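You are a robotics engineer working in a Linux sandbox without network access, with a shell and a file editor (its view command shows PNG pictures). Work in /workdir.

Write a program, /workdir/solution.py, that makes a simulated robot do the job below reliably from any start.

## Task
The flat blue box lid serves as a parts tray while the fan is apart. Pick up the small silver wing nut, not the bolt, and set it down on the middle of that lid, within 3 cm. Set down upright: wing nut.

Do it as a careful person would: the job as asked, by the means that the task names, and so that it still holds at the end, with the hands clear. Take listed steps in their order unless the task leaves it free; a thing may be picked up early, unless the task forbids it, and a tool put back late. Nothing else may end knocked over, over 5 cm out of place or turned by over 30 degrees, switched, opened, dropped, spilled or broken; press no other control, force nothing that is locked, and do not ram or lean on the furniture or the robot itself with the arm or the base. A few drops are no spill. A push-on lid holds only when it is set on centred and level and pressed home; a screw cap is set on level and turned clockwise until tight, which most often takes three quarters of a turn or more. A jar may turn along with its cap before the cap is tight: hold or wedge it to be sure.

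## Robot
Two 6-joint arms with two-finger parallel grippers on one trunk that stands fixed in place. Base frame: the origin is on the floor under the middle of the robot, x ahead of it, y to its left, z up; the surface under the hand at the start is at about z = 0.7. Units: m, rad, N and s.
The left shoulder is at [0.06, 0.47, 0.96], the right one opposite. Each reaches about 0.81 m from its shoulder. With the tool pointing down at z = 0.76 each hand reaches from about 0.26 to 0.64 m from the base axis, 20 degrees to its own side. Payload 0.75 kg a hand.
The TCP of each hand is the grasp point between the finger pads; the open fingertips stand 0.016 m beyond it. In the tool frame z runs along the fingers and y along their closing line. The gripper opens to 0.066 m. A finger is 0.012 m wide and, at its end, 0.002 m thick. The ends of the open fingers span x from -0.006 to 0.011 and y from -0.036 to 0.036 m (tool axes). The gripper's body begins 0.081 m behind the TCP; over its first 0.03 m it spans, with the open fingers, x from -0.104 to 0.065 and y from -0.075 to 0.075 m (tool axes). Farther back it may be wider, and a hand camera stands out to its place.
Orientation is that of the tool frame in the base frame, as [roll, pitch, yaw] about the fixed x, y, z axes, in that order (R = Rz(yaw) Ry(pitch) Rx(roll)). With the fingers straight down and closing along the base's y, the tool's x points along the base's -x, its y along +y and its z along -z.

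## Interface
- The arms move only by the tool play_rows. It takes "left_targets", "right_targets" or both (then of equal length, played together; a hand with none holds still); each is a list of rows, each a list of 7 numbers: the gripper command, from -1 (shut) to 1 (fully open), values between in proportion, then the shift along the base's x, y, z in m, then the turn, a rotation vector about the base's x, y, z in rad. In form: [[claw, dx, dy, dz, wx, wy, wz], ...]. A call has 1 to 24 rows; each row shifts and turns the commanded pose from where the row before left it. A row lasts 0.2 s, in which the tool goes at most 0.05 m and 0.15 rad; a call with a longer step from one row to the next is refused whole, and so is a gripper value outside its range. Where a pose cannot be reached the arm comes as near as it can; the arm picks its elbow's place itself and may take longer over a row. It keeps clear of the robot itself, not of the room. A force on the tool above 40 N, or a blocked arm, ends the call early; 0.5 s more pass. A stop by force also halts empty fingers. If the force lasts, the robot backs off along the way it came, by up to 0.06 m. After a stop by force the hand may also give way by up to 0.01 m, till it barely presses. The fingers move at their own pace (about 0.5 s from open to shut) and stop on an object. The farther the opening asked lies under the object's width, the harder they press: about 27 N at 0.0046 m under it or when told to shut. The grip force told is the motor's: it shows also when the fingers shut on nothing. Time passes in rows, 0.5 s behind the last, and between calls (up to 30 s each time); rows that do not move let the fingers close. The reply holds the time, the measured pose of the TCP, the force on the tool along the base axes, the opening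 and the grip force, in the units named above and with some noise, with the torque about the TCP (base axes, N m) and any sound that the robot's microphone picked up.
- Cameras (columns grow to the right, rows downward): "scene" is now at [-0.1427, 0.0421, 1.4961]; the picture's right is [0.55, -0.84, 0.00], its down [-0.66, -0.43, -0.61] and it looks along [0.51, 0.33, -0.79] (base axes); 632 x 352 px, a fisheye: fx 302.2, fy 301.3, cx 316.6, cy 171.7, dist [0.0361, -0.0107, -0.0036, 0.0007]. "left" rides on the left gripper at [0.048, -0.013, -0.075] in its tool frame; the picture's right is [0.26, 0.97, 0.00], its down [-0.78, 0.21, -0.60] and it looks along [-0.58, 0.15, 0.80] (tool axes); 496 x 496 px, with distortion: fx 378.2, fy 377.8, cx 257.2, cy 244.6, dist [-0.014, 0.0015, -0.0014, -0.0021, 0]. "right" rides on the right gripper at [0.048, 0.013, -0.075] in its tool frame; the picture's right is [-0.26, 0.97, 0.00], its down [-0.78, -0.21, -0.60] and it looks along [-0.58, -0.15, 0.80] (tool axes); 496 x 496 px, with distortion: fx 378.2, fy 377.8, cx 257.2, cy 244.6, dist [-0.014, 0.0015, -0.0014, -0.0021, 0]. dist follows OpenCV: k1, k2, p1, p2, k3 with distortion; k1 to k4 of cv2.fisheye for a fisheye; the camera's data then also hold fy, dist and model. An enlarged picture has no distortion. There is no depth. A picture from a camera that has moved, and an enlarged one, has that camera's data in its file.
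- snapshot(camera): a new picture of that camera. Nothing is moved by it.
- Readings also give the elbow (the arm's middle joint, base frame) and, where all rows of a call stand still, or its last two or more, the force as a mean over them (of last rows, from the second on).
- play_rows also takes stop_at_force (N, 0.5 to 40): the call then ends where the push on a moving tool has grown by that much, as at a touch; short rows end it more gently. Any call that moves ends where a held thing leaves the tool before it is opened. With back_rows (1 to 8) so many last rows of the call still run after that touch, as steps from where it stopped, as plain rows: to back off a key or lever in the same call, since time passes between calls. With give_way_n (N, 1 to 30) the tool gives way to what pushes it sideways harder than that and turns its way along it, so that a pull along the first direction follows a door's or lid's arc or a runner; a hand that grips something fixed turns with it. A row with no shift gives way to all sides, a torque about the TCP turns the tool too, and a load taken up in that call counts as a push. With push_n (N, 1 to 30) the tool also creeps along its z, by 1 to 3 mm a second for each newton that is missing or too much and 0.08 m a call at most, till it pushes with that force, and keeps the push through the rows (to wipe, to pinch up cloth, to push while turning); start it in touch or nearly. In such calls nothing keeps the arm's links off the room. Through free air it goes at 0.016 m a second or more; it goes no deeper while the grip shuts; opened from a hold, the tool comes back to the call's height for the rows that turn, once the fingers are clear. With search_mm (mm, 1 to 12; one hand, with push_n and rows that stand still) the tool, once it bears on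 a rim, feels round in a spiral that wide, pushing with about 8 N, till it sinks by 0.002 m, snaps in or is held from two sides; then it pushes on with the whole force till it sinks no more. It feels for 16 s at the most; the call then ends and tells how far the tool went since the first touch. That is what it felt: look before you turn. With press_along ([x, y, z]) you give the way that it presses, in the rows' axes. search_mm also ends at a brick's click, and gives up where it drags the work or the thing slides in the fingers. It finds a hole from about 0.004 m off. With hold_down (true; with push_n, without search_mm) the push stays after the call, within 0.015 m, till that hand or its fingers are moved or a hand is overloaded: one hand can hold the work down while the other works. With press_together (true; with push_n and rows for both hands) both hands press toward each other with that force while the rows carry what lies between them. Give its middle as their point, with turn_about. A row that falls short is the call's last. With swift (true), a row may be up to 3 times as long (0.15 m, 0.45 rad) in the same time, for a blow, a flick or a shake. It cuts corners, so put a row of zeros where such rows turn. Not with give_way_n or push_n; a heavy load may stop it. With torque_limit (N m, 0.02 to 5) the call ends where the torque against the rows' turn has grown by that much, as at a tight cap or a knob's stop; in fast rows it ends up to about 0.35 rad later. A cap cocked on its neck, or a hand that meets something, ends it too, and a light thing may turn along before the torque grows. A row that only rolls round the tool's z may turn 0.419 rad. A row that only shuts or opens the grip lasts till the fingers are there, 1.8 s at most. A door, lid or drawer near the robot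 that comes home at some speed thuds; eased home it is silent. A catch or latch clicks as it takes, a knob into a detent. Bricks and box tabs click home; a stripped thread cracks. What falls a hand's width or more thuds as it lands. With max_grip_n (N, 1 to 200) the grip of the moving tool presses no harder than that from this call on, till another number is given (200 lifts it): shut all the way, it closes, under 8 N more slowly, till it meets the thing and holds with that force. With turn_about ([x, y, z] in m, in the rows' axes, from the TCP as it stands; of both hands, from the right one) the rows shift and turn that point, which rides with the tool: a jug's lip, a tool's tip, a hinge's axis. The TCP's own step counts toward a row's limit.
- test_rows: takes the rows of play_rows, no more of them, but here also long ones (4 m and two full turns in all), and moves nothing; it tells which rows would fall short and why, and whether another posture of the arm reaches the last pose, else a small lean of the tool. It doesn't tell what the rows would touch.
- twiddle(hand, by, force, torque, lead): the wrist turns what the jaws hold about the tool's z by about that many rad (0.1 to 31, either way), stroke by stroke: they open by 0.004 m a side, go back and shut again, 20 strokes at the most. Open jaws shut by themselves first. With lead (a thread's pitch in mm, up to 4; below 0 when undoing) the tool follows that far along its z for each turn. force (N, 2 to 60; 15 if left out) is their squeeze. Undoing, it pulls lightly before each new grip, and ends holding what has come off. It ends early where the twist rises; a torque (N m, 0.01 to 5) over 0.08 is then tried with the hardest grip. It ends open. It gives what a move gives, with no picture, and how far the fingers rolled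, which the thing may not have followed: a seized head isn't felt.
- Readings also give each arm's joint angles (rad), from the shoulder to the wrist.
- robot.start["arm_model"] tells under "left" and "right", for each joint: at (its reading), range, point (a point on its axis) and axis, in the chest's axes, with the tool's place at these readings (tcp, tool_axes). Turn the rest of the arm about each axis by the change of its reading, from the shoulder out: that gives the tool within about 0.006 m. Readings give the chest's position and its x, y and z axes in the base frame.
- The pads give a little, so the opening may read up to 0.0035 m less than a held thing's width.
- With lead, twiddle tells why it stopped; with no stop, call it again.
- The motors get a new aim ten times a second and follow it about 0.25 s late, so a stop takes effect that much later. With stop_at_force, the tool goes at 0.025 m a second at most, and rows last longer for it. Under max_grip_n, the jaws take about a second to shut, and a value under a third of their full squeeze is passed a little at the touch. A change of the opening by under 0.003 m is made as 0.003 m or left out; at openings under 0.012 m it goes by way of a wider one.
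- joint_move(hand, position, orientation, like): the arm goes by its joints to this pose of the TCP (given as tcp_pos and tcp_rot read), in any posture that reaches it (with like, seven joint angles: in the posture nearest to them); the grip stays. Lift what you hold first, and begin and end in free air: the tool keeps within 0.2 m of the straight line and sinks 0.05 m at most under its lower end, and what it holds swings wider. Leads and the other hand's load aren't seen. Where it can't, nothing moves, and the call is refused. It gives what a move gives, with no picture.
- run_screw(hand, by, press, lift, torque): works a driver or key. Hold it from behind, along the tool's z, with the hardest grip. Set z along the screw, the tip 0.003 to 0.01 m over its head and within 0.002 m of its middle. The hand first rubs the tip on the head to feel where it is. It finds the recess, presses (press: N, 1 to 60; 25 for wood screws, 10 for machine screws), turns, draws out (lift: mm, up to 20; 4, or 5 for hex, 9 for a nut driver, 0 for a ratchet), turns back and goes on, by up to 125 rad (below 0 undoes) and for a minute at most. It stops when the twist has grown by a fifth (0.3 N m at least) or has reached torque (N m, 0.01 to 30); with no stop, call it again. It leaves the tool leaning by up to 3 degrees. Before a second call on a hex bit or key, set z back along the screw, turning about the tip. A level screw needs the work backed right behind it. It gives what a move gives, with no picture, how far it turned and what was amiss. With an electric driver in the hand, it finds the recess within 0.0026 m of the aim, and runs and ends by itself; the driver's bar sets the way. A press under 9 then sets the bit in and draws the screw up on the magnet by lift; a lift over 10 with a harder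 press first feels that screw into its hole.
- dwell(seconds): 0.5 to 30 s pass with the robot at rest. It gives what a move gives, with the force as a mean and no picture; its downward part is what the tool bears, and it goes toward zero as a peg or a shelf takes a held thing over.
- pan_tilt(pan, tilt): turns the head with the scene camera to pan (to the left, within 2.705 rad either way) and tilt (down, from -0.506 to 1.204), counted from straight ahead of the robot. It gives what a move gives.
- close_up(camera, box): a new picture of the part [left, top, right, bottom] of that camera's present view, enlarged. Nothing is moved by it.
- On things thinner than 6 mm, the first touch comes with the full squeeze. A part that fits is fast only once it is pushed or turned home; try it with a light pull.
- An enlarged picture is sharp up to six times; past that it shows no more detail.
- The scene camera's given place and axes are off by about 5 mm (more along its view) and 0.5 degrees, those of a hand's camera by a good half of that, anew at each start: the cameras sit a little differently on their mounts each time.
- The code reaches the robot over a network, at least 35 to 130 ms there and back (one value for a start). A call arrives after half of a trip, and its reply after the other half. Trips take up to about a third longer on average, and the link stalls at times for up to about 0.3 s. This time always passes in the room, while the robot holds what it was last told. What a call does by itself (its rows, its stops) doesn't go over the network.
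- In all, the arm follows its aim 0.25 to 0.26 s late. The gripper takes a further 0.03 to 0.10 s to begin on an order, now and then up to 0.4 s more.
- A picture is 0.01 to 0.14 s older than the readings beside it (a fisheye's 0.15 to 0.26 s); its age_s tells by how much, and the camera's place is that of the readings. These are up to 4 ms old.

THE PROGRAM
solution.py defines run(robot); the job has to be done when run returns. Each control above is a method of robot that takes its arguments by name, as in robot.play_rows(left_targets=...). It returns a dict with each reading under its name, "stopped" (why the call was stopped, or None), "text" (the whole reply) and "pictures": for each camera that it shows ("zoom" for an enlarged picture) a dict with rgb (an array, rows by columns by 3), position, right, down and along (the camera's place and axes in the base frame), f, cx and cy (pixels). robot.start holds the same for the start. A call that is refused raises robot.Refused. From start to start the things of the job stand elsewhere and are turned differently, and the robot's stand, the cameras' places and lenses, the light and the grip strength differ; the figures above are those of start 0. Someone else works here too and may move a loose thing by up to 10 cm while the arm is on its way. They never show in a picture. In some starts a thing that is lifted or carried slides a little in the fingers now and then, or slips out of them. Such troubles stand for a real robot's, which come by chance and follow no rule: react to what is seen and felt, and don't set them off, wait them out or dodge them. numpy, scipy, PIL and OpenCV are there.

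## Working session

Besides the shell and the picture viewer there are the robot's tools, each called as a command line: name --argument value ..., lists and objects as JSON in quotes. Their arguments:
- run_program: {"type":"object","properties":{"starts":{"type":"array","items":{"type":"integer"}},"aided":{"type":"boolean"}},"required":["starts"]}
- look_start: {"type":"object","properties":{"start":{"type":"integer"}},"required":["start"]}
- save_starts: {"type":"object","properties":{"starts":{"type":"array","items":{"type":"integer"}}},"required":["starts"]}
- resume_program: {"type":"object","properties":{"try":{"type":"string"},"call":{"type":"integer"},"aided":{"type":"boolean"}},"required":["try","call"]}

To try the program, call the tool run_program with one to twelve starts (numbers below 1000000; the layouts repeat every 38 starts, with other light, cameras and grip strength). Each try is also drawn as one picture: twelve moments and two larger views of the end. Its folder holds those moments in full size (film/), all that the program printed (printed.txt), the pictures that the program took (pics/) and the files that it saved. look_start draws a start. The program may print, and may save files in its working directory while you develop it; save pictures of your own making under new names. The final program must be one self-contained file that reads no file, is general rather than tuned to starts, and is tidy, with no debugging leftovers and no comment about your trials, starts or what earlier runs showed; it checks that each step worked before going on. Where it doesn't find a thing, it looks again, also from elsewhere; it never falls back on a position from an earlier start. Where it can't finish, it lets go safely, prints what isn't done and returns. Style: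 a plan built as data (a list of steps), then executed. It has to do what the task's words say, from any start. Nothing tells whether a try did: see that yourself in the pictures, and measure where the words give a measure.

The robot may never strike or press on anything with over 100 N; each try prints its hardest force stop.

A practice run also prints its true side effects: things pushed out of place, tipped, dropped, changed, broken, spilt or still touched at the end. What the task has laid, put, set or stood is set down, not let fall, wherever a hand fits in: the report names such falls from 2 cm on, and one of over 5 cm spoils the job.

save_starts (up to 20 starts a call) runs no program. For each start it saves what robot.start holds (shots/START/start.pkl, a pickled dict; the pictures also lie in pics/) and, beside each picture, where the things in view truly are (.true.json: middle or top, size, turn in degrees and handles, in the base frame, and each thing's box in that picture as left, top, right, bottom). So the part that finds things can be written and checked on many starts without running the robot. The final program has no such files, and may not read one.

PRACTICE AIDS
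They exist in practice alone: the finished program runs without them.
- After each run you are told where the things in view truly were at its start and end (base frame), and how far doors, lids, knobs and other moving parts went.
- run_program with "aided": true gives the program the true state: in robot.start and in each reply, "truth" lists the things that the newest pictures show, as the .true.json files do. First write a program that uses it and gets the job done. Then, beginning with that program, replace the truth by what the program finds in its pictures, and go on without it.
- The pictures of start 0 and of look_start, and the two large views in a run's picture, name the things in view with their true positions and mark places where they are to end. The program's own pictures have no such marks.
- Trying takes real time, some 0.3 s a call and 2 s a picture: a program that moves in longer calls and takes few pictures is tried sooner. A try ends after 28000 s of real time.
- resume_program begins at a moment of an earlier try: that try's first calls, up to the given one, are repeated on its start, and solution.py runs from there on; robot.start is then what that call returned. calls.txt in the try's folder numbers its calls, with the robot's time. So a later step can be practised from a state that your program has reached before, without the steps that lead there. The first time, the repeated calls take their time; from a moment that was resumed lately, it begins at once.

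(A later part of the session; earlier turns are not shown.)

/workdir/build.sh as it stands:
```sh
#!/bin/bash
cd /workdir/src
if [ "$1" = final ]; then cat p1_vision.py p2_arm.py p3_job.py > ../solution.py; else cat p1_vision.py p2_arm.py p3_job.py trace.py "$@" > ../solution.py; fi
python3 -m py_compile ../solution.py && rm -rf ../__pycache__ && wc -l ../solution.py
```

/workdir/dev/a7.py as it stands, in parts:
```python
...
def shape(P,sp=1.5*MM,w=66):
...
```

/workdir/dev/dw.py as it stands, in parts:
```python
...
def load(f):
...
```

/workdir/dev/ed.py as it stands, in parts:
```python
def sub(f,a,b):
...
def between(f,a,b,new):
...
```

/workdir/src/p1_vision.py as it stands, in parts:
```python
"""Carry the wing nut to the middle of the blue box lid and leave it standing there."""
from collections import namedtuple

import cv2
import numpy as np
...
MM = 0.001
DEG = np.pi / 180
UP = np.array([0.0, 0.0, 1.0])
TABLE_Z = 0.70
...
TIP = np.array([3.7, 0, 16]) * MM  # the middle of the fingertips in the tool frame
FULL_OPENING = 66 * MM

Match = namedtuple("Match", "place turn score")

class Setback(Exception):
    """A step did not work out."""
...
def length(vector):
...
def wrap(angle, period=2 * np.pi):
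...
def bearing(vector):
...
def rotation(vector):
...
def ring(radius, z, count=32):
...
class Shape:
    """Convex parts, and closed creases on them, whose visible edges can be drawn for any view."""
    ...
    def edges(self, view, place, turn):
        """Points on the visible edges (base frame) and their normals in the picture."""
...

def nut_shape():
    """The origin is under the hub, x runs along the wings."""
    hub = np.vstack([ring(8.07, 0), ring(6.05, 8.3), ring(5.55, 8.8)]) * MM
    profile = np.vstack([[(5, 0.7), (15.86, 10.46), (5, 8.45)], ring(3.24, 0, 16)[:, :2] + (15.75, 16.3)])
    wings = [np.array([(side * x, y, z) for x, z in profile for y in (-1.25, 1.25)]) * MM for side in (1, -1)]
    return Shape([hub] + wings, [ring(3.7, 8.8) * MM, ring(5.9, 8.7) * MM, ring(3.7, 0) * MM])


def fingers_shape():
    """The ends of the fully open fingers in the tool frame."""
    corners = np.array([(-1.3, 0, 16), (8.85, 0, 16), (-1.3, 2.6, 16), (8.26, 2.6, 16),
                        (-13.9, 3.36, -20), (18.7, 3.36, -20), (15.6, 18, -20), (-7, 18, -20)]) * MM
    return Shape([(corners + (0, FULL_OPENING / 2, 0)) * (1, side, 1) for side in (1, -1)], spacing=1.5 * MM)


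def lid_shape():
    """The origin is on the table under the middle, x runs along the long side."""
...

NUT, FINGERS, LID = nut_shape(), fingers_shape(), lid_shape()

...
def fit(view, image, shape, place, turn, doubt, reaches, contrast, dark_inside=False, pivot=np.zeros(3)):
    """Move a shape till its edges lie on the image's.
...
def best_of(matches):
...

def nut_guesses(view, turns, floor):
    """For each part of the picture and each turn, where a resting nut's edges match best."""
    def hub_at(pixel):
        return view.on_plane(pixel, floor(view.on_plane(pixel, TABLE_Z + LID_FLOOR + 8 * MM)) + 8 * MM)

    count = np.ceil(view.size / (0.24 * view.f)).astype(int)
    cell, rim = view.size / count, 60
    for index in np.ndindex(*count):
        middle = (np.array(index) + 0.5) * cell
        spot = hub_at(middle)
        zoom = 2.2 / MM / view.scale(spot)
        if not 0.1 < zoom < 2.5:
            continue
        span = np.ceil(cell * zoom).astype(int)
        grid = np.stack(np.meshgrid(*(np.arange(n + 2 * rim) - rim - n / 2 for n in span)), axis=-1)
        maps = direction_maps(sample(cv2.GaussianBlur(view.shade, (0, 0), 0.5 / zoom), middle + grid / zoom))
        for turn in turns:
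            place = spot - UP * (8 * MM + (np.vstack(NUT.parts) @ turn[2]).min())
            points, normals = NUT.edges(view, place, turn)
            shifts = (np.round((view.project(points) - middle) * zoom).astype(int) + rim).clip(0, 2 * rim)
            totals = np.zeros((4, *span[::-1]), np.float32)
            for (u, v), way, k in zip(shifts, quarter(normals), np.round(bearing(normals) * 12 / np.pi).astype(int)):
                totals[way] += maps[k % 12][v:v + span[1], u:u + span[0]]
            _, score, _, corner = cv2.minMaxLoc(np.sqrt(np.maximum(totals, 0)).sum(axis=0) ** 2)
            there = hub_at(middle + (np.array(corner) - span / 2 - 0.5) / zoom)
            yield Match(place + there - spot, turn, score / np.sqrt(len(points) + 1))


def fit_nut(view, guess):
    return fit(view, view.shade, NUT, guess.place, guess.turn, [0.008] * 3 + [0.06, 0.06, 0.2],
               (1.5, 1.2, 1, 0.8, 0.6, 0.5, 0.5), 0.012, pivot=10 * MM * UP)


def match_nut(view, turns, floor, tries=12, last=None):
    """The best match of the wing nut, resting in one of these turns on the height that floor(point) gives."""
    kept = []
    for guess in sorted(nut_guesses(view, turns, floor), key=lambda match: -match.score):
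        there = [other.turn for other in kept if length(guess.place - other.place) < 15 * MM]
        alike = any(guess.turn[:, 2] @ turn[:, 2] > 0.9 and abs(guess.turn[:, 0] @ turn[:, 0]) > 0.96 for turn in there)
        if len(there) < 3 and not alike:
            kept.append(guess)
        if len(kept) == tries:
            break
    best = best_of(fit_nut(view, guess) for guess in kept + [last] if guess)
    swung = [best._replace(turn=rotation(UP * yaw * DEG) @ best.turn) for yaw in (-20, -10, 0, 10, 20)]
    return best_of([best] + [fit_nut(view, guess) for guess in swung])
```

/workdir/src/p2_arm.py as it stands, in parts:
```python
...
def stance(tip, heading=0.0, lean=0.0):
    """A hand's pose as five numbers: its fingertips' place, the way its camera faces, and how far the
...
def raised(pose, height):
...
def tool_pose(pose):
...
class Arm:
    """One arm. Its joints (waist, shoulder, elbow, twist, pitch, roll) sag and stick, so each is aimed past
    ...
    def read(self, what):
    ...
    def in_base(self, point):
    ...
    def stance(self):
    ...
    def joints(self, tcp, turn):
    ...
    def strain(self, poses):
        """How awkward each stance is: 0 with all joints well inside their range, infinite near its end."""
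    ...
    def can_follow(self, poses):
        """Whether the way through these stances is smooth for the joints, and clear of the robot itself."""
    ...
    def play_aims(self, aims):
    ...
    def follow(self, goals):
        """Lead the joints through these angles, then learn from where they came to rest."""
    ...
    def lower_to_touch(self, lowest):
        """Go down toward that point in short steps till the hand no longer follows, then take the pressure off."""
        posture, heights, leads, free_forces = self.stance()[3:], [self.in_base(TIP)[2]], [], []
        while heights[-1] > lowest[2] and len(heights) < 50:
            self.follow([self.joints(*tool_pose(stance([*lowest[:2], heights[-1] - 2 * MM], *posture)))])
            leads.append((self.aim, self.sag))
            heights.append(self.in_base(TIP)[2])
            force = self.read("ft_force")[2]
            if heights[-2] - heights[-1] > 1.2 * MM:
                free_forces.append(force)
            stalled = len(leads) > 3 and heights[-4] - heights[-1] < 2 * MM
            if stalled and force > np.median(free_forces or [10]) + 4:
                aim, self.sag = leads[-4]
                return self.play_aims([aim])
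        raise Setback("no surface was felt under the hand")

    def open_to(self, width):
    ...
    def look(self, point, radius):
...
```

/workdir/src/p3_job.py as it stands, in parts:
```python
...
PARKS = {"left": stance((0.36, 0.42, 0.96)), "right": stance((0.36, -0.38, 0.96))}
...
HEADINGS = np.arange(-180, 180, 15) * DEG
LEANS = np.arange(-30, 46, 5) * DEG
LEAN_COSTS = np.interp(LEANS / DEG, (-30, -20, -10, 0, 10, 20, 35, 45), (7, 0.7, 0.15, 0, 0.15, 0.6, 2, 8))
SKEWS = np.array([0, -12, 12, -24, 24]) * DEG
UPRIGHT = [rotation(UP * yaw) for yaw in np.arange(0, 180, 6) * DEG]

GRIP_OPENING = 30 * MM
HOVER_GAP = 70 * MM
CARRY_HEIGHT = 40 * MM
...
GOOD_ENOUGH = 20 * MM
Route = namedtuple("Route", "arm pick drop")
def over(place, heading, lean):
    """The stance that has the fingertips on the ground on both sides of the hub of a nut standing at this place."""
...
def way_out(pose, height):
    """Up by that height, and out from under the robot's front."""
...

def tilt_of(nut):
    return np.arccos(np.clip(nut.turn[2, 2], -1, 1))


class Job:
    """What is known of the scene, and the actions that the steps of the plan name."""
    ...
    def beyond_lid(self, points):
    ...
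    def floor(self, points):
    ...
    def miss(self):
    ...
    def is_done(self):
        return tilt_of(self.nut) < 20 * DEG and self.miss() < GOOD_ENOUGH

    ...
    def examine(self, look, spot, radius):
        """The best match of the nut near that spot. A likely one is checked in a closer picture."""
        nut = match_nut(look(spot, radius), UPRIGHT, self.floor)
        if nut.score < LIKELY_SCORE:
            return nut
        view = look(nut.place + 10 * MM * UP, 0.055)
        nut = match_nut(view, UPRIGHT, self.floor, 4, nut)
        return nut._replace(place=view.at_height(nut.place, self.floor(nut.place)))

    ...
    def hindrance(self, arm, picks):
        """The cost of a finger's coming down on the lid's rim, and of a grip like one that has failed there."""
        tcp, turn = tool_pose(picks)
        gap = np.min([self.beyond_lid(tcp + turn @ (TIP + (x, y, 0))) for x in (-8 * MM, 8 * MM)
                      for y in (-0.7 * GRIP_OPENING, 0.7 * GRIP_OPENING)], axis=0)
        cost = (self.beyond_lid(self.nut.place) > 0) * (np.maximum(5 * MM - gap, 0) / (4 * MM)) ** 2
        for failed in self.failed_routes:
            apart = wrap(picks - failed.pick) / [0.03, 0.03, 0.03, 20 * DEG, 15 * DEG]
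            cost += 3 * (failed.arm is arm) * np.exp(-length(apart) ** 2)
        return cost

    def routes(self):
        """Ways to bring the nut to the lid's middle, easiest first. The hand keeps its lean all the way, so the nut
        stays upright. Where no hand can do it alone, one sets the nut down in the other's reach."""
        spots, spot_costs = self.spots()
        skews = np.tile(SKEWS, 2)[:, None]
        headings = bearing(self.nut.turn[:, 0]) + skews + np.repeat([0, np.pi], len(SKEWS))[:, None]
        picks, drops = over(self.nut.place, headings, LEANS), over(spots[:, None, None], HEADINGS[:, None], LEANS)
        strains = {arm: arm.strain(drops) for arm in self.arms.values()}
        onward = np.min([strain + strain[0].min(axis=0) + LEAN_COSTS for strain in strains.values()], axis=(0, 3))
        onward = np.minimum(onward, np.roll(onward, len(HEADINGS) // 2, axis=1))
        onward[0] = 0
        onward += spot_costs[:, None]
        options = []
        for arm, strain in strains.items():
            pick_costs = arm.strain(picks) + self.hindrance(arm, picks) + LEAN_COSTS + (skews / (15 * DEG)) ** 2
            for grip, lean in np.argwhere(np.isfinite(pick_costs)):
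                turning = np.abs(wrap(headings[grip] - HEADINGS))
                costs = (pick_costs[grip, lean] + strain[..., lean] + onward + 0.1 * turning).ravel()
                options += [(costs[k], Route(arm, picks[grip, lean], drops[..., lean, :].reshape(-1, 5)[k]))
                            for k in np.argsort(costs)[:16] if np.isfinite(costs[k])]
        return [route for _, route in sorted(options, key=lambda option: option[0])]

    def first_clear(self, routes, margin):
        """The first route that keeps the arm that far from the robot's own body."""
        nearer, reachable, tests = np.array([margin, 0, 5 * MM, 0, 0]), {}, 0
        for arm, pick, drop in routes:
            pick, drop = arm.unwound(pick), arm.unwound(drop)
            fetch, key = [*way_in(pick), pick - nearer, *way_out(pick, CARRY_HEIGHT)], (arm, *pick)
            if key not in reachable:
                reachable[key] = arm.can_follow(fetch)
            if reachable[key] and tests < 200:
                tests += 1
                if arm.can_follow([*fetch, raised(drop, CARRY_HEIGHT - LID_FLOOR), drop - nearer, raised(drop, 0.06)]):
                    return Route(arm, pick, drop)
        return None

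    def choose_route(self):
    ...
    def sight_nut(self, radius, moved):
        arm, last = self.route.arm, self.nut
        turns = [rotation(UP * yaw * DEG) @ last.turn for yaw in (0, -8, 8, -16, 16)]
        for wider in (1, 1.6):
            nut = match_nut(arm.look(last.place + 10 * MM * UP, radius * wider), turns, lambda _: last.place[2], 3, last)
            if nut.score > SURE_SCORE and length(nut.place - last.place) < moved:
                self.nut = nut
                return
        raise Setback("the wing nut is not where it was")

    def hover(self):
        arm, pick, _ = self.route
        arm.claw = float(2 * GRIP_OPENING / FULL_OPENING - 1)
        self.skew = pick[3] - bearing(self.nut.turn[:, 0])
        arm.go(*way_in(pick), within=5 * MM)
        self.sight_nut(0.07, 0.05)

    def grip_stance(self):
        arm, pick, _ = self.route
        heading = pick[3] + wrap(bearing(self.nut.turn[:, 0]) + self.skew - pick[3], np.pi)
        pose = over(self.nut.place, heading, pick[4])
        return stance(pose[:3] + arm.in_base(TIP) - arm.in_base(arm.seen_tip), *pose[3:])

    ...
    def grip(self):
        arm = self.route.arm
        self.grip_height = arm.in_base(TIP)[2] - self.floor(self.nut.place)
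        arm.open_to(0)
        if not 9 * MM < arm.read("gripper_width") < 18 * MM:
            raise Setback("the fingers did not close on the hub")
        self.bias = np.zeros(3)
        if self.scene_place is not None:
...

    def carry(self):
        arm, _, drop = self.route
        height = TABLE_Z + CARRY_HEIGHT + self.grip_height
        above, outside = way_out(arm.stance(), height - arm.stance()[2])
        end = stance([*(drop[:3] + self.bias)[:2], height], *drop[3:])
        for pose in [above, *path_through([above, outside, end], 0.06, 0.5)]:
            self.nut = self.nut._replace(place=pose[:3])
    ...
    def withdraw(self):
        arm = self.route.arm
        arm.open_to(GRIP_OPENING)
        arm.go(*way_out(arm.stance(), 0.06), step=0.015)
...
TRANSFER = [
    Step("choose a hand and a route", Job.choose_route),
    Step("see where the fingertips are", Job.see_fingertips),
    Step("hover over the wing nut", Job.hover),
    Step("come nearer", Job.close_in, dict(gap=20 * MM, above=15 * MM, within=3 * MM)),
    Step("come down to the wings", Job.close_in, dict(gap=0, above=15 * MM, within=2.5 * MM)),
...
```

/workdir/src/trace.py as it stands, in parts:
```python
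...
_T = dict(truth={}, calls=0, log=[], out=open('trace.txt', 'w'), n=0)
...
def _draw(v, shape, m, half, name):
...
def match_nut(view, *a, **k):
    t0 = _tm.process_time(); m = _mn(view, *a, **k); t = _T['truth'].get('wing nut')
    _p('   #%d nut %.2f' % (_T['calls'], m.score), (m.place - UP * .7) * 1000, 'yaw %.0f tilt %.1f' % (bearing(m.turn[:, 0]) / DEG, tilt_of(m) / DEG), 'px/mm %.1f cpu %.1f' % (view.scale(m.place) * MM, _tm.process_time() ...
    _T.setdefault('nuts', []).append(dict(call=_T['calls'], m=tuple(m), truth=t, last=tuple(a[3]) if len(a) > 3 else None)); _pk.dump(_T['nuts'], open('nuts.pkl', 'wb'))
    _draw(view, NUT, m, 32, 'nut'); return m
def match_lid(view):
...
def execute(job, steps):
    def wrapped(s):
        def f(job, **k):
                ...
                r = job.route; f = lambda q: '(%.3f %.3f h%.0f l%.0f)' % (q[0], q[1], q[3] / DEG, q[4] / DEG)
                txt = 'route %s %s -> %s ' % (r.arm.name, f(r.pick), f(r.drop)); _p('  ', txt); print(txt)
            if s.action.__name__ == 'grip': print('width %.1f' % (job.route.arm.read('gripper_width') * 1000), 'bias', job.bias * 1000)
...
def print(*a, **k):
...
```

```bash
cd /workdir/dev; cp -r ../src src_v2; cat > /tmp/e.py <<'EOF'
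from ed import *
f='p1_vision.py'
sub(f,'Match = namedtuple("Match", "place turn score")','''Match = namedtuple("Match", "place turn score posture", defaults=[None])
Posture = namedtuple("Posture", "shape period girth")  # the turn after which it looks alike; its width where gripped''')
between(f,'def nut_shape():','def fingers_shape','''def nut_shape(turn, grip):
    """The wing nut at rest in that turn. The origin is on the ground under the point that is gripped, along y."""
    hub = np.vstack([ring(8.07, 0), ring(6.05, 8.3), ring(5.55, 8.8)])
    profile = np.vstack([[(5, 0.7), (15.86, 10.46), (5, 8.45)], ring(3.24, 0, 16)[:, :2] + (15.75, 16.3)])
    wings = [np.array([(side * x, y, z) for x, z in profile for y in (-1.25, 1.25)]) for side in (1, -1)]
    parts, creases = [hub, *wings], [ring(3.7, 8.8), ring(5.9, 8.7), ring(3.7, 0)]
    origin = np.append(turn[:2] @ grip, (np.vstack(parts) @ turn[2]).min())
    return Shape(*([(points @ turn.T - origin) * MM for points in group] for group in (parts, creases)))


''')
sub(f,'NUT, FINGERS, LID = nut_shape(), fingers_shape(), lid_shape()','''FINGERS, LID = fingers_shape(), lid_shape()
STANDING = Posture(nut_shape(np.eye(3), (0, 0, 0)), np.pi, 16 * MM)
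LYING = Posture(nut_shape(rotation(UP * 90 * DEG) @ rotation([113 * DEG, 0, 0]), (0, 0, 16.3)), 2 * np.pi, 38 * MM)
ANY_REST = [Match(None, rotation(UP * yaw), 0.0, posture) for posture in (STANDING, LYING)
            for yaw in np.arange(0, posture.period, 6 * DEG)]''')
sub(f,'''def nut_guesses(view, turns, floor):
    """For each part of the picture and each turn, where a resting nut's edges match best."""''','''def nut_guesses(view, rests, floor):
    """For each part of the picture and each way of resting, where the nut's edges match best."""''')
sub(f,'''        for turn in turns:
            place = spot - UP * (8 * MM + (np.vstack(NUT.parts) @ turn[2]).min())
            points, normals = NUT.edges(view, place, turn)
''','''        for rest in rests:
            points, normals = rest.posture.shape.edges(view, spot - 8 * MM * UP, rest.turn)
''')
sub(f,'yield Match(place + there - spot, turn, score / np.sqrt(len(points) + 1))','yield rest._replace(place=there - 8 * MM * UP, score=score / np.sqrt(len(points) + 1))')
between(f,'def fit_nut(view, guess):',None,'''def fit_nut(view, guess):
    nut = fit(view, view.shade, guess.posture.shape, guess.place, guess.turn, [0.008] * 3 + [0.06, 0.06, 0.2],
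              (1.5, 1.2, 1, 0.8, 0.6, 0.5, 0.5), 0.012, pivot=10 * MM * UP)
    return nut._replace(posture=guess.posture)


def yaw_of(match):
    return bearing(match.turn[:, 0])


def swung(match, *yaws):
    return [match._replace(turn=rotation(UP * yaw * DEG) @ match.turn) for yaw in yaws]


def match_nut(view, rests, floor, tries=12, last=None):
    """The best match of the wing nut, resting in one of these ways at the height that floor(point) gives."""
    kept = {STANDING: [], LYING: []}
    for guess in sorted(nut_guesses(view, rests, floor), key=lambda match: -match.score):
        others = kept[guess.posture]
        apart = [abs(wrap(yaw_of(guess) - yaw_of(other), guess.posture.period))
                 for other in others if length(guess.place - other.place) < 15 * MM]
        if len(others) < tries and len(apart) < 3 and min(apart, default=np.pi) > 16 * DEG:
            others.append(guess)
    best = best_of(fit_nut(view, guess) for guess in [*kept[STANDING], *kept[LYING], last] if guess)
    return best_of([best] + [fit_nut(view, guess) for guess in swung(best, -20, -10, 0, 10, 20) if guess.posture])
''')

f='p2_arm.py'
between(f,'        posture, heights, leads, free_forces =','        raise Setback("no surface','''        angles, free_forces = self.stance()[3:], []
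        heights, leads = [self.in_base(TIP)[2]], [(self.aim, self.sag)] * 2
        while heights[-1] > lowest[2] and len(heights) < 50:
            self.follow([self.joints(*tool_pose(stance([*lowest[:2], heights[-1] - 2 * MM], *angles)))])
            leads.append((self.aim, self.sag))
            heights.append(self.in_base(TIP)[2])
            force, sunk = self.read("ft_force")[2], heights[-2] - heights[-1]
            if sunk > 1.2 * MM:
                free_forces.append(force)
            push = force - np.median(free_forces or [10])
            stalled = push > 4 and len(heights) > 4 and heights[-4] - heights[-1] < 2 * MM
            if stalled or (push > 13 and sunk < 0.8 * MM):
                aim, self.sag = leads[-4 if stalled else -3]
                return self.play_aims([aim])
''')

f='p3_job.py'
sub(f,'''LEANS = np.arange(-30, 46, 5) * DEG
LEAN_COSTS = np.interp(LEANS / DEG, (-30, -20, -10, 0, 10, 20, 35, 45), (7, 0.7, 0.15, 0, 0.15, 0.6, 2, 8))''','''LEANS = np.arange(-30, 46, 5) * DEG
LEAN_COSTS = np.interp(LEANS / DEG, (-30, -20, -10, 0, 10, 20, 35, 45), (7, 0.7, 0.15, 0, 0.15, 0.6, 2, 8))''')
sub(f,'UPRIGHT = [rotation(UP * yaw) for yaw in np.arange(0, 180, 6) * DEG]\n','')
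sub(f,'''GRIP_OPENING = 30 * MM
''','''RIGHTING = 80 * DEG  # a lying nut that is swung up this far rocks onto its foot when it is let go
HANG = 16 * MM  # how far it then hangs under its wing tips

FINGER_ROOM = 14 * MM
''')
sub(f,'''def tilt_of(nut):
    return np.arccos(np.clip(nut.turn[2, 2], -1, 1))


''','')
sub(f,'return tilt_of(self.nut) < 20 * DEG and self.miss() < GOOD_ENOUGH','''return self.nut.posture is STANDING and self.miss() < GOOD_ENOUGH

    def opening(self):
        return self.nut.posture.girth + FINGER_ROOM''')
sub(f,'match_nut(look(spot, radius), UPRIGHT, self.floor)','match_nut(look(spot, radius), ANY_REST, self.floor)')
sub(f,'match_nut(view, UPRIGHT, self.floor, 4, nut)','match_nut(view, ANY_REST, self.floor, 4, nut)')
sub(f,'for y in (-0.7 * GRIP_OPENING, 0.7 * GRIP_OPENING)], axis=0)','for y in np.array([-1, 1]) * (self.opening() / 2 + 6 * MM)], axis=0)')
between(f,'    def routes(self):','    def first_clear','''    def ways_on(self, spots):
        """Kinds of set-down, as (change of lean, rise, cost of the rest of the job for each spot and heading).
        A standing nut keeps its lean. A lying one is swung up, or first laid where that can be done."""
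        strains = [arm.strain(over(spots[:, None, None], HEADINGS[:, None], LEANS)) for arm in self.arms.values()]
        half = len(HEADINGS) // 2
        standing = np.min([strain + strain[0].min(axis=0) + LEAN_COSTS for strain in strains], axis=(0, 3))
        standing = np.minimum(standing, np.roll(standing, half, axis=1))
        standing[0] = 0
        if self.nut.posture is STANDING:
            return [(0, 0, standing)], [(0, 0, standing)]
        easiest = np.min(strains, axis=0)
        lying = 15 + np.minimum(easiest[..., 0], np.roll(easiest[..., -1], half, axis=1))
        standing = np.roll(standing, half // 2, axis=1)
        return ([(RIGHTING, HANG, standing), (0, 0, lying)],
                [(-RIGHTING, HANG, standing), (0, 0, np.roll(lying, half, axis=1))])

    def routes(self):
        """Ways to bring the nut to the lid's middle, easiest first. Where no hand can do it alone, one sets the
        nut down in the other's reach."""
        spots, spot_costs = self.spots()
        skew_costs = (SKEWS[:, None] * self.nut.posture.girth / (4 * MM)) ** 2
        options = []
        for side, ways_on in zip((0, np.pi), self.ways_on(spots)):
            picks = over(self.nut.place, yaw_of(self.nut) + side + SKEWS[:, None], LEANS)
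            for arm, (swing, rise, onward) in product(self.arms.values(), ways_on):
                pick_costs = arm.strain(picks) + self.hindrance(arm, picks) + LEAN_COSTS + skew_costs
                drops = raised(over(spots[:, None], HEADINGS, (LEANS + swing)[:, None, None]), rise)
                drop_costs = arm.strain(drops) + onward + spot_costs[:, None]
                drop_costs[np.abs(LEANS + swing - LEANS.mean()) > 43 * DEG] = np.inf
                for grip, lean in np.argwhere(np.isfinite(pick_costs)):
                    turning = np.abs(wrap(picks[grip, lean, 3] - HEADINGS))
                    costs = (pick_costs[grip, lean] + drop_costs[lean] + 0.1 * turning).ravel()
                    options += [(costs[k], Route(arm, picks[grip, lean], drops[lean].reshape(-1, 5)[k]))
                                for k in np.argsort(costs)[:16] if np.isfinite(costs[k])]
        return [route for _, route in sorted(options, key=lambda option: option[0])]

''')
sub('p1_vision.py','from collections import namedtuple\n','from collections import namedtuple\nfrom itertools import product\n')
sub(f,'''        turns = [rotation(UP * yaw * DEG) @ last.turn for yaw in (0, -8, 8, -16, 16)]
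        for wider in (1, 1.6):
            nut = match_nut(arm.look(last.place + 10 * MM * UP, radius * wider), turns, lambda _: last.place[2], 3, last)
''','''        for wider in (1, 1.6):
            view = arm.look(last.place + 10 * MM * UP, radius * wider)
            nut = match_nut(view, swung(last, 0, -8, 8, -16, 16), lambda _: last.place[2], 3, last)
''')
sub(f,'''        arm.claw = float(2 * GRIP_OPENING / FULL_OPENING - 1)
        self.skew = pick[3] - bearing(self.nut.turn[:, 0])''','''        arm.claw = float(2 * self.opening() / FULL_OPENING - 1)
        self.skew = pick[3] - yaw_of(self.nut)''')
sub(f,'wrap(bearing(self.nut.turn[:, 0]) + self.skew - pick[3], np.pi)','wrap(yaw_of(self.nut) + self.skew - pick[3], np.pi)')
sub(f,'''        if not 9 * MM < arm.read("gripper_width") < 18 * MM:
            raise Setback("the fingers did not close on the hub")''','''        if not -7 * MM < arm.read("gripper_width") - self.nut.posture.girth < 2 * MM:
            raise Setback("the fingers did not close on the wing nut")''')
sub(f,'''        arm, _, drop = self.route
        height = TABLE_Z + CARRY_HEIGHT + self.grip_height
        above, outside = way_out(arm.stance(), height - arm.stance()[2])
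        end = stance([*(drop[:3] + self.bias)[:2], height], *drop[3:])''','''        arm, pick, drop = self.route
        height = TABLE_Z + CARRY_HEIGHT + self.grip_height
        above, outside = way_out(arm.stance(), height - arm.stance()[2])
        end = stance([*(drop[:3] + self.bias)[:2], height + HANG * (drop[4] != pick[4])], *drop[3:])''')
sub(f,'        arm.open_to(GRIP_OPENING)','        arm.open_to(self.opening())')

f='trace.py'
sub(f,"'yaw %.0f tilt %.1f' % (bearing(m.turn[:, 0]) / DEG, tilt_of(m) / DEG)","'%s yaw %.0f tilt %.1f' % ('LYING' if m.posture is LYING else '', bearing(m.turn[:, 0]) / DEG, np.arccos(min(m.turn[2, 2], 1)) / DEG)")
sub(f,"m=tuple(m), truth=t, last=tuple(a[3]) if len(a) > 3 else None","m=tuple(m)[:3], lying=m.posture is LYING, truth=t, last=tuple(a[3])[:3] if len(a) > 3 and a[2] == 3 else None")
sub(f,"_draw(view, NUT, m, 32, 'nut')","m.posture and _draw(view, m.posture.shape, m, 32, 'nut')")
sub(f,"txt = 'route %s %s -> %s ' %","txt = 'route %s %s -> %s ' %")
EOF
PYTHONPATH=. python3 /tmp/e.py; cd ..; ./build.sh final; cd dev; cat dw.py
cat > b13.py <<'EOF'
import sys,pickle,json,time,glob; sys.path[:0]=['/workdir','/workdir/dev']; sys.dont_write_bytecode=True
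import solution
from solution import *
from multiprocessing import Pool
np.set_printoptions(precision=3,suppress=True,linewidth=200)
class R:
    def __init__(s,st): s.start=st
    def test_rows(s,**k): return {'text':'every row is in reach'}
j=Job(R(pickle.load(open('../shots/0/start.pkl','rb'))))
for a in j.arms.values(): a.stance=lambda a=a: PARKS[a.name]
solution.clutter=lambda v,p: np.full(len(p),0.05)
def one(s):
    rng=np.random.default_rng(s); t={}
    for c in ['scene','left','right']:
        for th in json.load(open(f'../shots/{s%38}/pics/000_{c}.true.json'))['things']: t.setdefault(th['name'],th)
    j.lid=Match(np.array([*t['box lid']['centre'][:2],.7]),rotation(UP*t['box lid']['yaw']*DEG),1)
    while True:
        u=rng.uniform(); p=u*j.lid.place+(1-u)*np.array([rng.uniform(.28,.45),rng.uniform(-.22,0),.7])+[*rng.normal(0,.015,2),0]
        if abs(j.beyond_lid(p))>0.02: break
    p[2]=j.floor(p); j.nut=Match(p,rotation(UP*rng.uniform(0,7)),1,LYING if sys.argv[1]=='L' else STANDING); out=''; t0=time.time()
    f = lambda q: '(%.3f %.3f h%.0f l%.0f)' % (q[0], q[1], q[3] / DEG, q[4] / DEG)
    try:
        for leg in range(5):
            j.choose_route(); r=j.route
            out+=' | %s %s->%s'%(r.arm.name[0],f(r.pick),f(r.drop)); sw=r.drop[4]!=r.pick[4]
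            p=r.drop[:3].copy(); p[2]=j.floor(p)
            j.nut=Match(p,rotation(UP*(r.drop[3]-r.pick[3]+sw*np.pi/2))@j.nut.turn,1,STANDING if sw else j.nut.posture)
            if j.is_done(): break
    except Setback as e: out+=' FAIL %s %s'%(j.nut.place,j.lid.place)
    return s,out,time.time()-t0
R_=Pool().map(one,range(60))
for s,o,t in R_:
    if s<8 or 'FAIL' in o or o.count('|')>2: print(s,o,'%.1fs'%t)
print(np.bincount([o.count('|') for s,o,t in R_]))
EOF
python3 b13.py L | cut -c1-250; python3 b13.py S | tail -4| cut -c1-250
```

```text
945 ../solution.py
import sys; sys.path[:0]=['/workdir/src','/workdir/dev']
from p1_vision import *; from mont import mont
import json,glob,pickle,time
np.set_printoptions(precision=2,suppress=True,linewidth=200)
def mk(p):
    v=View(p); v.rgb=np.asarray(p['rgb']); return v
def load(f):
    p=json.load(open(f[:-3]+'json')); p['rgb']=cv2.imread(f)[...,::-1]; return mk(p)
def draw(v,shape,m,half=26,size=300,txt=''):
    pts,n=shape.edges(v,m[0],m[1]); uv=v.project(pts); c=v.project(pts.mean(0)); r=half*MM*v.scale(m[0]); k=size/(2*r)
    M=np.array([[k,0,size/2-k*c[0]],[0,k,size/2-k*c[1]]]); im=cv2.warpAffine(v.rgb[...,::-1].astype(np.uint8),M,(size,size),flags=cv2.INTER_CUBIC)
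    for p in uv@M[:,:2].T+M[:,2]: cv2.circle(im,tuple(np.round(p*16).astype(int).tolist()),12,(0,255,0),-1,cv2.LINE_AA,4)
    cv2.putText(im,txt+' %.2f'%m[2],(3,14),0,0.45,(0,0,255),1); return im
def undist(p):
    K=np.array([[p['f'],0,p['cx']],[0,p['fy'],p['cy']],[0,0,1]]); K2=K.copy(); K2[1,1]=p['f']
    q=dict(p); m1,m2=cv2.initUndistortRectifyMap(K,np.array(p['dist']),None,K2,(496,496),cv2.CV_32FC1); q['rgb']=cv2.remap(p['rgb'],m1,m2,cv2.INTER_CUBIC,borderMode=cv2.BORDER_REPLICATE); return mk(q)
0  | r (0.346 -0.063 h6 l15)->(0.355 0.035 h45 l15) | l (0.353 0.033 h45 l-30)->(0.357 0.035 h15 l50) 0.5s
1  | l (0.354 0.012 h-190 l-30)->(0.301 0.176 h-150 l50) 0.3s
2  | r (0.289 0.044 h-68 l-30)->(0.303 0.010 h-0 l50) | l (0.303 0.010 h-90 l0)->(0.314 0.172 h-90 l0) 0.4s
3  | l (0.315 -0.033 h-186 l-30)->(0.330 0.157 h-150 l50) 0.4s
4  | l (0.320 0.235 h-197 l-30)->(0.303 0.274 h-135 l50) 0.1s
5  | l (0.403 0.122 h-206 l-30)->(0.388 0.155 h-135 l50) 0.3s
6  | l (0.385 -0.020 h-228 l-30)->(0.328 0.038 h-135 l50) | l (0.328 0.038 h-45 l5)->(0.427 0.057 h-45 l5) 0.5s
7  | l (0.369 0.075 h-10 l0)->(0.353 0.161 h0 l0) | l (0.351 0.161 h0 l-30)->(0.356 0.162 h15 l50) 0.5s
33  | l (0.451 -0.035 h-36 l30)->(0.422 -0.021 h-30 l30) | r (0.424 -0.022 h162 l-30)->(0.420 -0.047 h90 l50) | r (0.422 -0.047 h-12 l35)->(0.542 0.004 h45 l35) 0.7s
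[ 0 33 26  1]
5  | l (0.402 0.123 h-26 l0)->(0.390 0.157 h-30 l0) 0.2s
6  | l (0.385 -0.019 h-48 l15)->(0.428 0.056 h-45 l15) 0.2s
7  | l (0.369 0.075 h-10 l0)->(0.353 0.161 h-15 l0) 0.2s
[ 0 51  9]
```

```bash
cd /workdir; cat > src/t_tip.py <<'EOF'

# ---- development test: tip the nut over during the carry
import random as _rd
_D = dict(left=3, count=None)
_carry, _go = Job.carry, Arm.go
def _carry2(self):
    _D['count'] = _rd.randint(2, 5) if _D['left'] and self.nut.posture is STANDING else None
    try: _carry(self)
    finally: _D['count'] = None
def _go2(self, *a, **k):
    _go(self, *a, **k)
    if _D['count'] is not None:
        _D['count'] -= 1
        if _D['count'] == 0:
            _D['left'] -= 1
            here = self.stance()
            for d in (65, -55, 55, -45, 45, -35):
                p = here + [0, 0, 0.008, 0, d * DEG]
                if -38 * DEG < p[4] < 62 * DEG and self.can_follow([p]): _go(self, p, within=5 * MM); break
            self.open_to(22 * MM); self.open_to(0)
            t = _T['truth']['wing nut']; print('DROPPED', d, t['centre'], t['tilt'])
            if t['tilt'] > 80: _D['left'] = 0
Arm.go = _go2
TRANSFER[:] = [s._replace(action=_carry2) if s.action is _carry else s for s in TRANSFER]
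EOF
./build.sh t_tip.py
```

```text
1043 ../solution.py
```

run_program --starts '[84,85,86,87,88,89]' --aided true

```text
start 84: the program ran to its end; ended at 1252 s after 687 calls; force stops 0; side effects: wing nut tipped; picture: runs/021_start84/film.png
truly, at the start (base frame, m): box lid middle [0.357, 0.14, 0.712], turned -114.0 degrees; bolt middle [0.45, -0.17, 0.709], turned -90.0 degrees; paint brush middle [0.56, -0.28, 0.708], turned 5.0 degrees; sponge middle [0.68, -0.115, 0.716]; washing up bowl middle [0.79, 0.14, 0.775], turned -90.0 degrees
truly, at the end (base frame, m): wing nut middle [0.317, -0.016, 0.726], turned 80.0 degrees; box lid middle [0.356, 0.136, 0.712], turned -114.0 degrees; bolt middle [0.45, -0.17, 0.709], turned -90.0 degrees; paint brush middle [0.56, -0.28, 0.708], turned 5.0 degrees; black sling bag middle [0.531, -0.746, 0.722]
truly, parts that move: fourth rim clip of the small front guard turns from 0 (shut) to 70 (open) degrees: 70 at the start, 70 to 70 on the way, 70 at the end
DROPPED -35 [0.285, 0.0, 0.725] 114
Could not carry the wing nut over the lid: the wing nut slipped out of the fingers.
Could not put the fingers round the hub: the left arm was stopped: out of reach.
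Could not grip the hub: the fingers did not close on the wing nut.
Could not find the wing nut: the wing nut was not found.
Could not find the wing nut: the wing nut was not found.
Could not find the wing nut: the wing nut was not found.
Could not find the wing nut: the wing nut was not found.
Could not find the wing nut: the wing nut was not found.
Could not find the wing nut: the wing nut was not found.
Could not find the wing nut: the wing nut was not found.
Could not find the wing nut: the wing nut was not found.
Not done: the wing nut does not stand on the middle of the lid.

start 85: the program ran to its end; ended at 349 s after 282 calls; force stops 0; side effects: none; picture: runs/021_start85/film.png
truly, at the start (base frame, m): wing nut middle [0.342, -0.12, 0.71], turned 27.0 degrees; box lid middle [0.489, 0.213, 0.712], turned -6.0 degrees; bolt middle [0.55, -0.17, 0.709], turned -90.0 degrees
truly, at the end (base frame, m): wing nut middle [0.491, 0.228, 0.729], turned 136.0 degrees; box lid middle [0.489, 0.223, 0.712], turned -7.0 degrees; paint brush middle [0.66, -0.28, 0.708], turned 5.0 degrees; fourth rim clip of the small front guard middle [0.747, -0.473, 0.779], turned to 70.0 degrees (shut 0.0, open 70.0)
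truly, parts that move: fourth rim clip of the small front guard turns from 0 (shut) to 70 (open) degrees: 70 at the start, 70 to 70 on the way, 70 at the end
DROPPED -35 [0.342, 0.009, 0.71] 0
Could not carry the wing nut over the lid: the wing nut slipped out of the fingers.
DROPPED 55 [0.453, 0.22, 0.725] 114
Could not carry the wing nut over the lid: the wing nut slipped out of the fingers.
Could not grip the hub: the fingers did not close on the wing nut.
Could not grip the hub: the fingers did not close on the wing nut.
Could not grip the hub: the fingers did not close on the wing nut.
Could not grip the hub: the fingers did not close on the wing nut.
Done: the wing nut stands 5 mm from the middle of the lid.

start 86: the program ran to its end; ended at 1146 s after 622 calls; force stops 0; side effects: wing nut tipped; picture: runs/021_start86/film.png
truly, at the start (base frame, m): box lid middle [0.374, 0.169, 0.712], turned 21.0 degrees; bolt middle [0.45, -0.12, 0.709], turned -90.0 degrees; paint brush middle [0.56, -0.23, 0.708], turned 5.0 degrees; sponge middle [0.68, -0.065, 0.716]
truly, at the end (base frame, m): wing nut middle [0.33, 0.117, 0.729], turned 13.0 degrees; box lid middle [0.374, 0.169, 0.712], turned 21.0 degrees; fourth rim clip of the small front guard middle [0.647, -0.423, 0.779], turned to 70.0 degrees (shut 0.0, open 70.0); paint brush middle [0.56, -0.23, 0.708], turned 5.0 degrees; bolt middle [0.45, -0.12, 0.709], turned -90.0 degrees; black sling bag middle [0.531, -0.696, 0.722]
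truly, parts that move: fourth rim clip of the small front guard turns from 0 (shut) to 70 (open) degrees: 70 at the start, 70 to 70 on the way, 70 at the end; fifth rim clip of the small front guard turns from 0 (shut) to 70 (open) degrees: 70 at the start, 70 to 70 on the way, 70 at the end
DROPPED -35 [0.296, -0.072, 0.71] 0
Could not carry the wing nut over the lid: the wing nut slipped out of the fingers.
DROPPED -55 [0.33, 0.117, 0.729] 180
Could not carry the wing nut over the lid: the wing nut slipped out of the fingers.
Could not find the wing nut: the wing nut was not found.
Could not hover over the wing nut: the wing nut is not where it was.
Could not hover over the wing nut: the wing nut is not where it was.
Could not hover over the wing nut: the wing nut is not where it was.
Could not hover over the wing nut: the wing nut is not where it was.
Could not hover over the wing nut: the wing nut is not where it was.
Could not hover over the wing nut: the wing nut is not where it was.
Could not hover over the wing nut: the wing nut is not where it was.
Not done: the wing nut does not stand on the middle of the lid.

start 87: the program ran to its end; ended at 662 s after 490 calls; force stops 0; side effects: wing nut tipped; picture: runs/021_start87/film.png
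truly, at the start (base frame, m): wing nut middle [0.349, -0.151, 0.71], turned 88.0 degrees; box lid middle [0.404, 0.119, 0.712], turned -144.0 degrees; bolt middle [0.5, -0.17, 0.709], turned -90.0 degrees; paint brush middle [0.61, -0.28, 0.708], turned 5.0 degrees; sponge middle [0.73, -0.115, 0.716]
truly, at the end (base frame, m): wing nut middle [0.287, -0.025, 0.726], turned 71.0 degrees; box lid middle [0.384, 0.102, 0.712], turned -146.0 degrees; bolt middle [0.5, -0.17, 0.709], turned -90.0 degrees; paint brush middle [0.61, -0.28, 0.708], turned 5.0 degrees; fourth rim clip of the small front guard middle [0.697, -0.473, 0.779], turned to 70.0 degrees (shut 0.0, open 70.0)
truly, parts that move: fourth rim clip of the small front guard turns from 0 (shut) to 70 (open) degrees: 70 at the start, 70 to 70 on the way, 70 at the end
DROPPED -35 [0.31, -0.018, 0.725] 114
Could not carry the wing nut over the lid: the wing nut slipped out of the fingers.
Could not grip the hub: the fingers did not close on the wing nut.
Could not grip the hub: the fingers did not close on the wing nut.
Could not grip the hub: the fingers did not close on the wing nut.
Could not find the wing nut: the wing nut was not found.
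Could not hover over the wing nut: the wing nut is not where it was.
Could not hover over the wing nut: the wing nut is not where it was.
Could not find the wing nut: the wing nut was not found.
Could not hover over the wing nut: the wing nut is not where it was.
Could not put the fingers round the hub: a finger rests on something.
Not done: the wing nut does not stand on the middle of the lid.

start 88: the program ran to its end; ended at 864 s after 591 calls; force stops 0; side effects: wing nut tipped; picture: runs/021_start88/film.png
truly, at the start (base frame, m): wing nut middle [0.356, -0.107, 0.71], turned 17.0 degrees; box lid middle [0.368, 0.141, 0.712], turned -14.0 degrees; bolt middle [0.45, -0.17, 0.709], turned -90.0 degrees; paint brush middle [0.56, -0.28, 0.708], turned 5.0 degrees; washing up bowl middle [0.79, 0.14, 0.775], turned -90.0 degrees; sponge middle [0.68, -0.115, 0.716]
truly, at the end (base frame, m): wing nut middle [0.354, 0.155, 0.73], turned -64.0 degrees; box lid middle [0.359, 0.141, 0.712], turned -13.0 degrees; bolt middle [0.45, -0.17, 0.709], turned -90.0 degrees; paint brush middle [0.56, -0.28, 0.708], turned 5.0 degrees; black sling bag middle [0.531, -0.746, 0.722]
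truly, parts that move: fourth rim clip of the small front guard turns from 0 (shut) to 70 (open) degrees: 70 at the start, 70 to 70 on the way, 70 at the end
DROPPED -35 [0.303, 0.07, 0.729] 0
Could not carry the wing nut over the lid: the wing nut slipped out of the fingers.
DROPPED 45 [0.355, 0.081, 0.725] 114
Could not carry the wing nut over the lid: the wing nut slipped out of the fingers.
Could not grip the hub: the fingers did not close on the wing nut.
Could not carry the wing nut over the lid: the left arm was stopped: stopped in row 1 (left hand): the held thing left the tool; the commanded pose is now the measured one.
Could not find the wing nut: the wing nut was not found.
Could not find the wing nut: the wing nut was not found.
Could not find the wing nut: the wing nut was not found.
Could not find the wing nut: the wing nut was not found.
Could not find the wing nut: the wing nut was not found.
Not done: the wing nut does not stand on the middle of the lid.

start 89: the program ran to its end; ended at 1567 s after 770 calls; force stops 0; side effects: wing nut tipped; wing nut was let fall 4 cm into its place; picture: runs/021_start89/film.png
truly, at the start (base frame, m): wing nut middle [0.459, -0.104, 0.71], turned -34.0 degrees; box lid middle [0.441, 0.14, 0.712], turned 8.0 degrees; bolt middle [0.5, -0.12, 0.709], turned -90.0 degrees; paint brush middle [0.61, -0.23, 0.708], turned 5.0 degrees; fourth rim clip of the small front guard middle [0.697, -0.423, 0.779], turned to 70.0 degrees (shut 0.0, open 70.0); sponge middle [0.73, -0.065, 0.716]
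truly, at the end (base frame, m): wing nut middle [0.414, -0.021, 0.711], turned -22.0 degrees; box lid middle [0.441, 0.14, 0.712], turned 8.0 degrees; paint brush middle [0.61, -0.23, 0.708], turned 5.0 degrees; bolt middle [0.5, -0.12, 0.709], turned -90.0 degrees; black sling bag middle [0.581, -0.696, 0.722]
truly, parts that move: fourth rim clip of the small front guard turns from 0 (shut) to 70 (open) degrees: 70 at the start, 70 to 70 on the way, 70 at the end
DROPPED -35 [0.414, -0.021, 0.711] 50
Could not carry the wing nut over the lid: the wing nut slipped out of the fingers.
Could not find the wing nut: the wing nut was not found.
Could not find the wing nut: the wing nut was not found.
Could not find the wing nut: the wing nut was not found.
Could not find the wing nut: the wing nut was not found.
Could not find the wing nut: the wing nut was not found.
Could not find the wing nut: the wing nut was not found.
Could not find the wing nut: the wing nut was not found.
Could not find the wing nut: the wing nut was not found.
Could not find the wing nut: the wing nut was not found.
Could not find the wing nut: the wing nut was not found.
Not done: the wing nut does not stand on the middle of the lid.
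```

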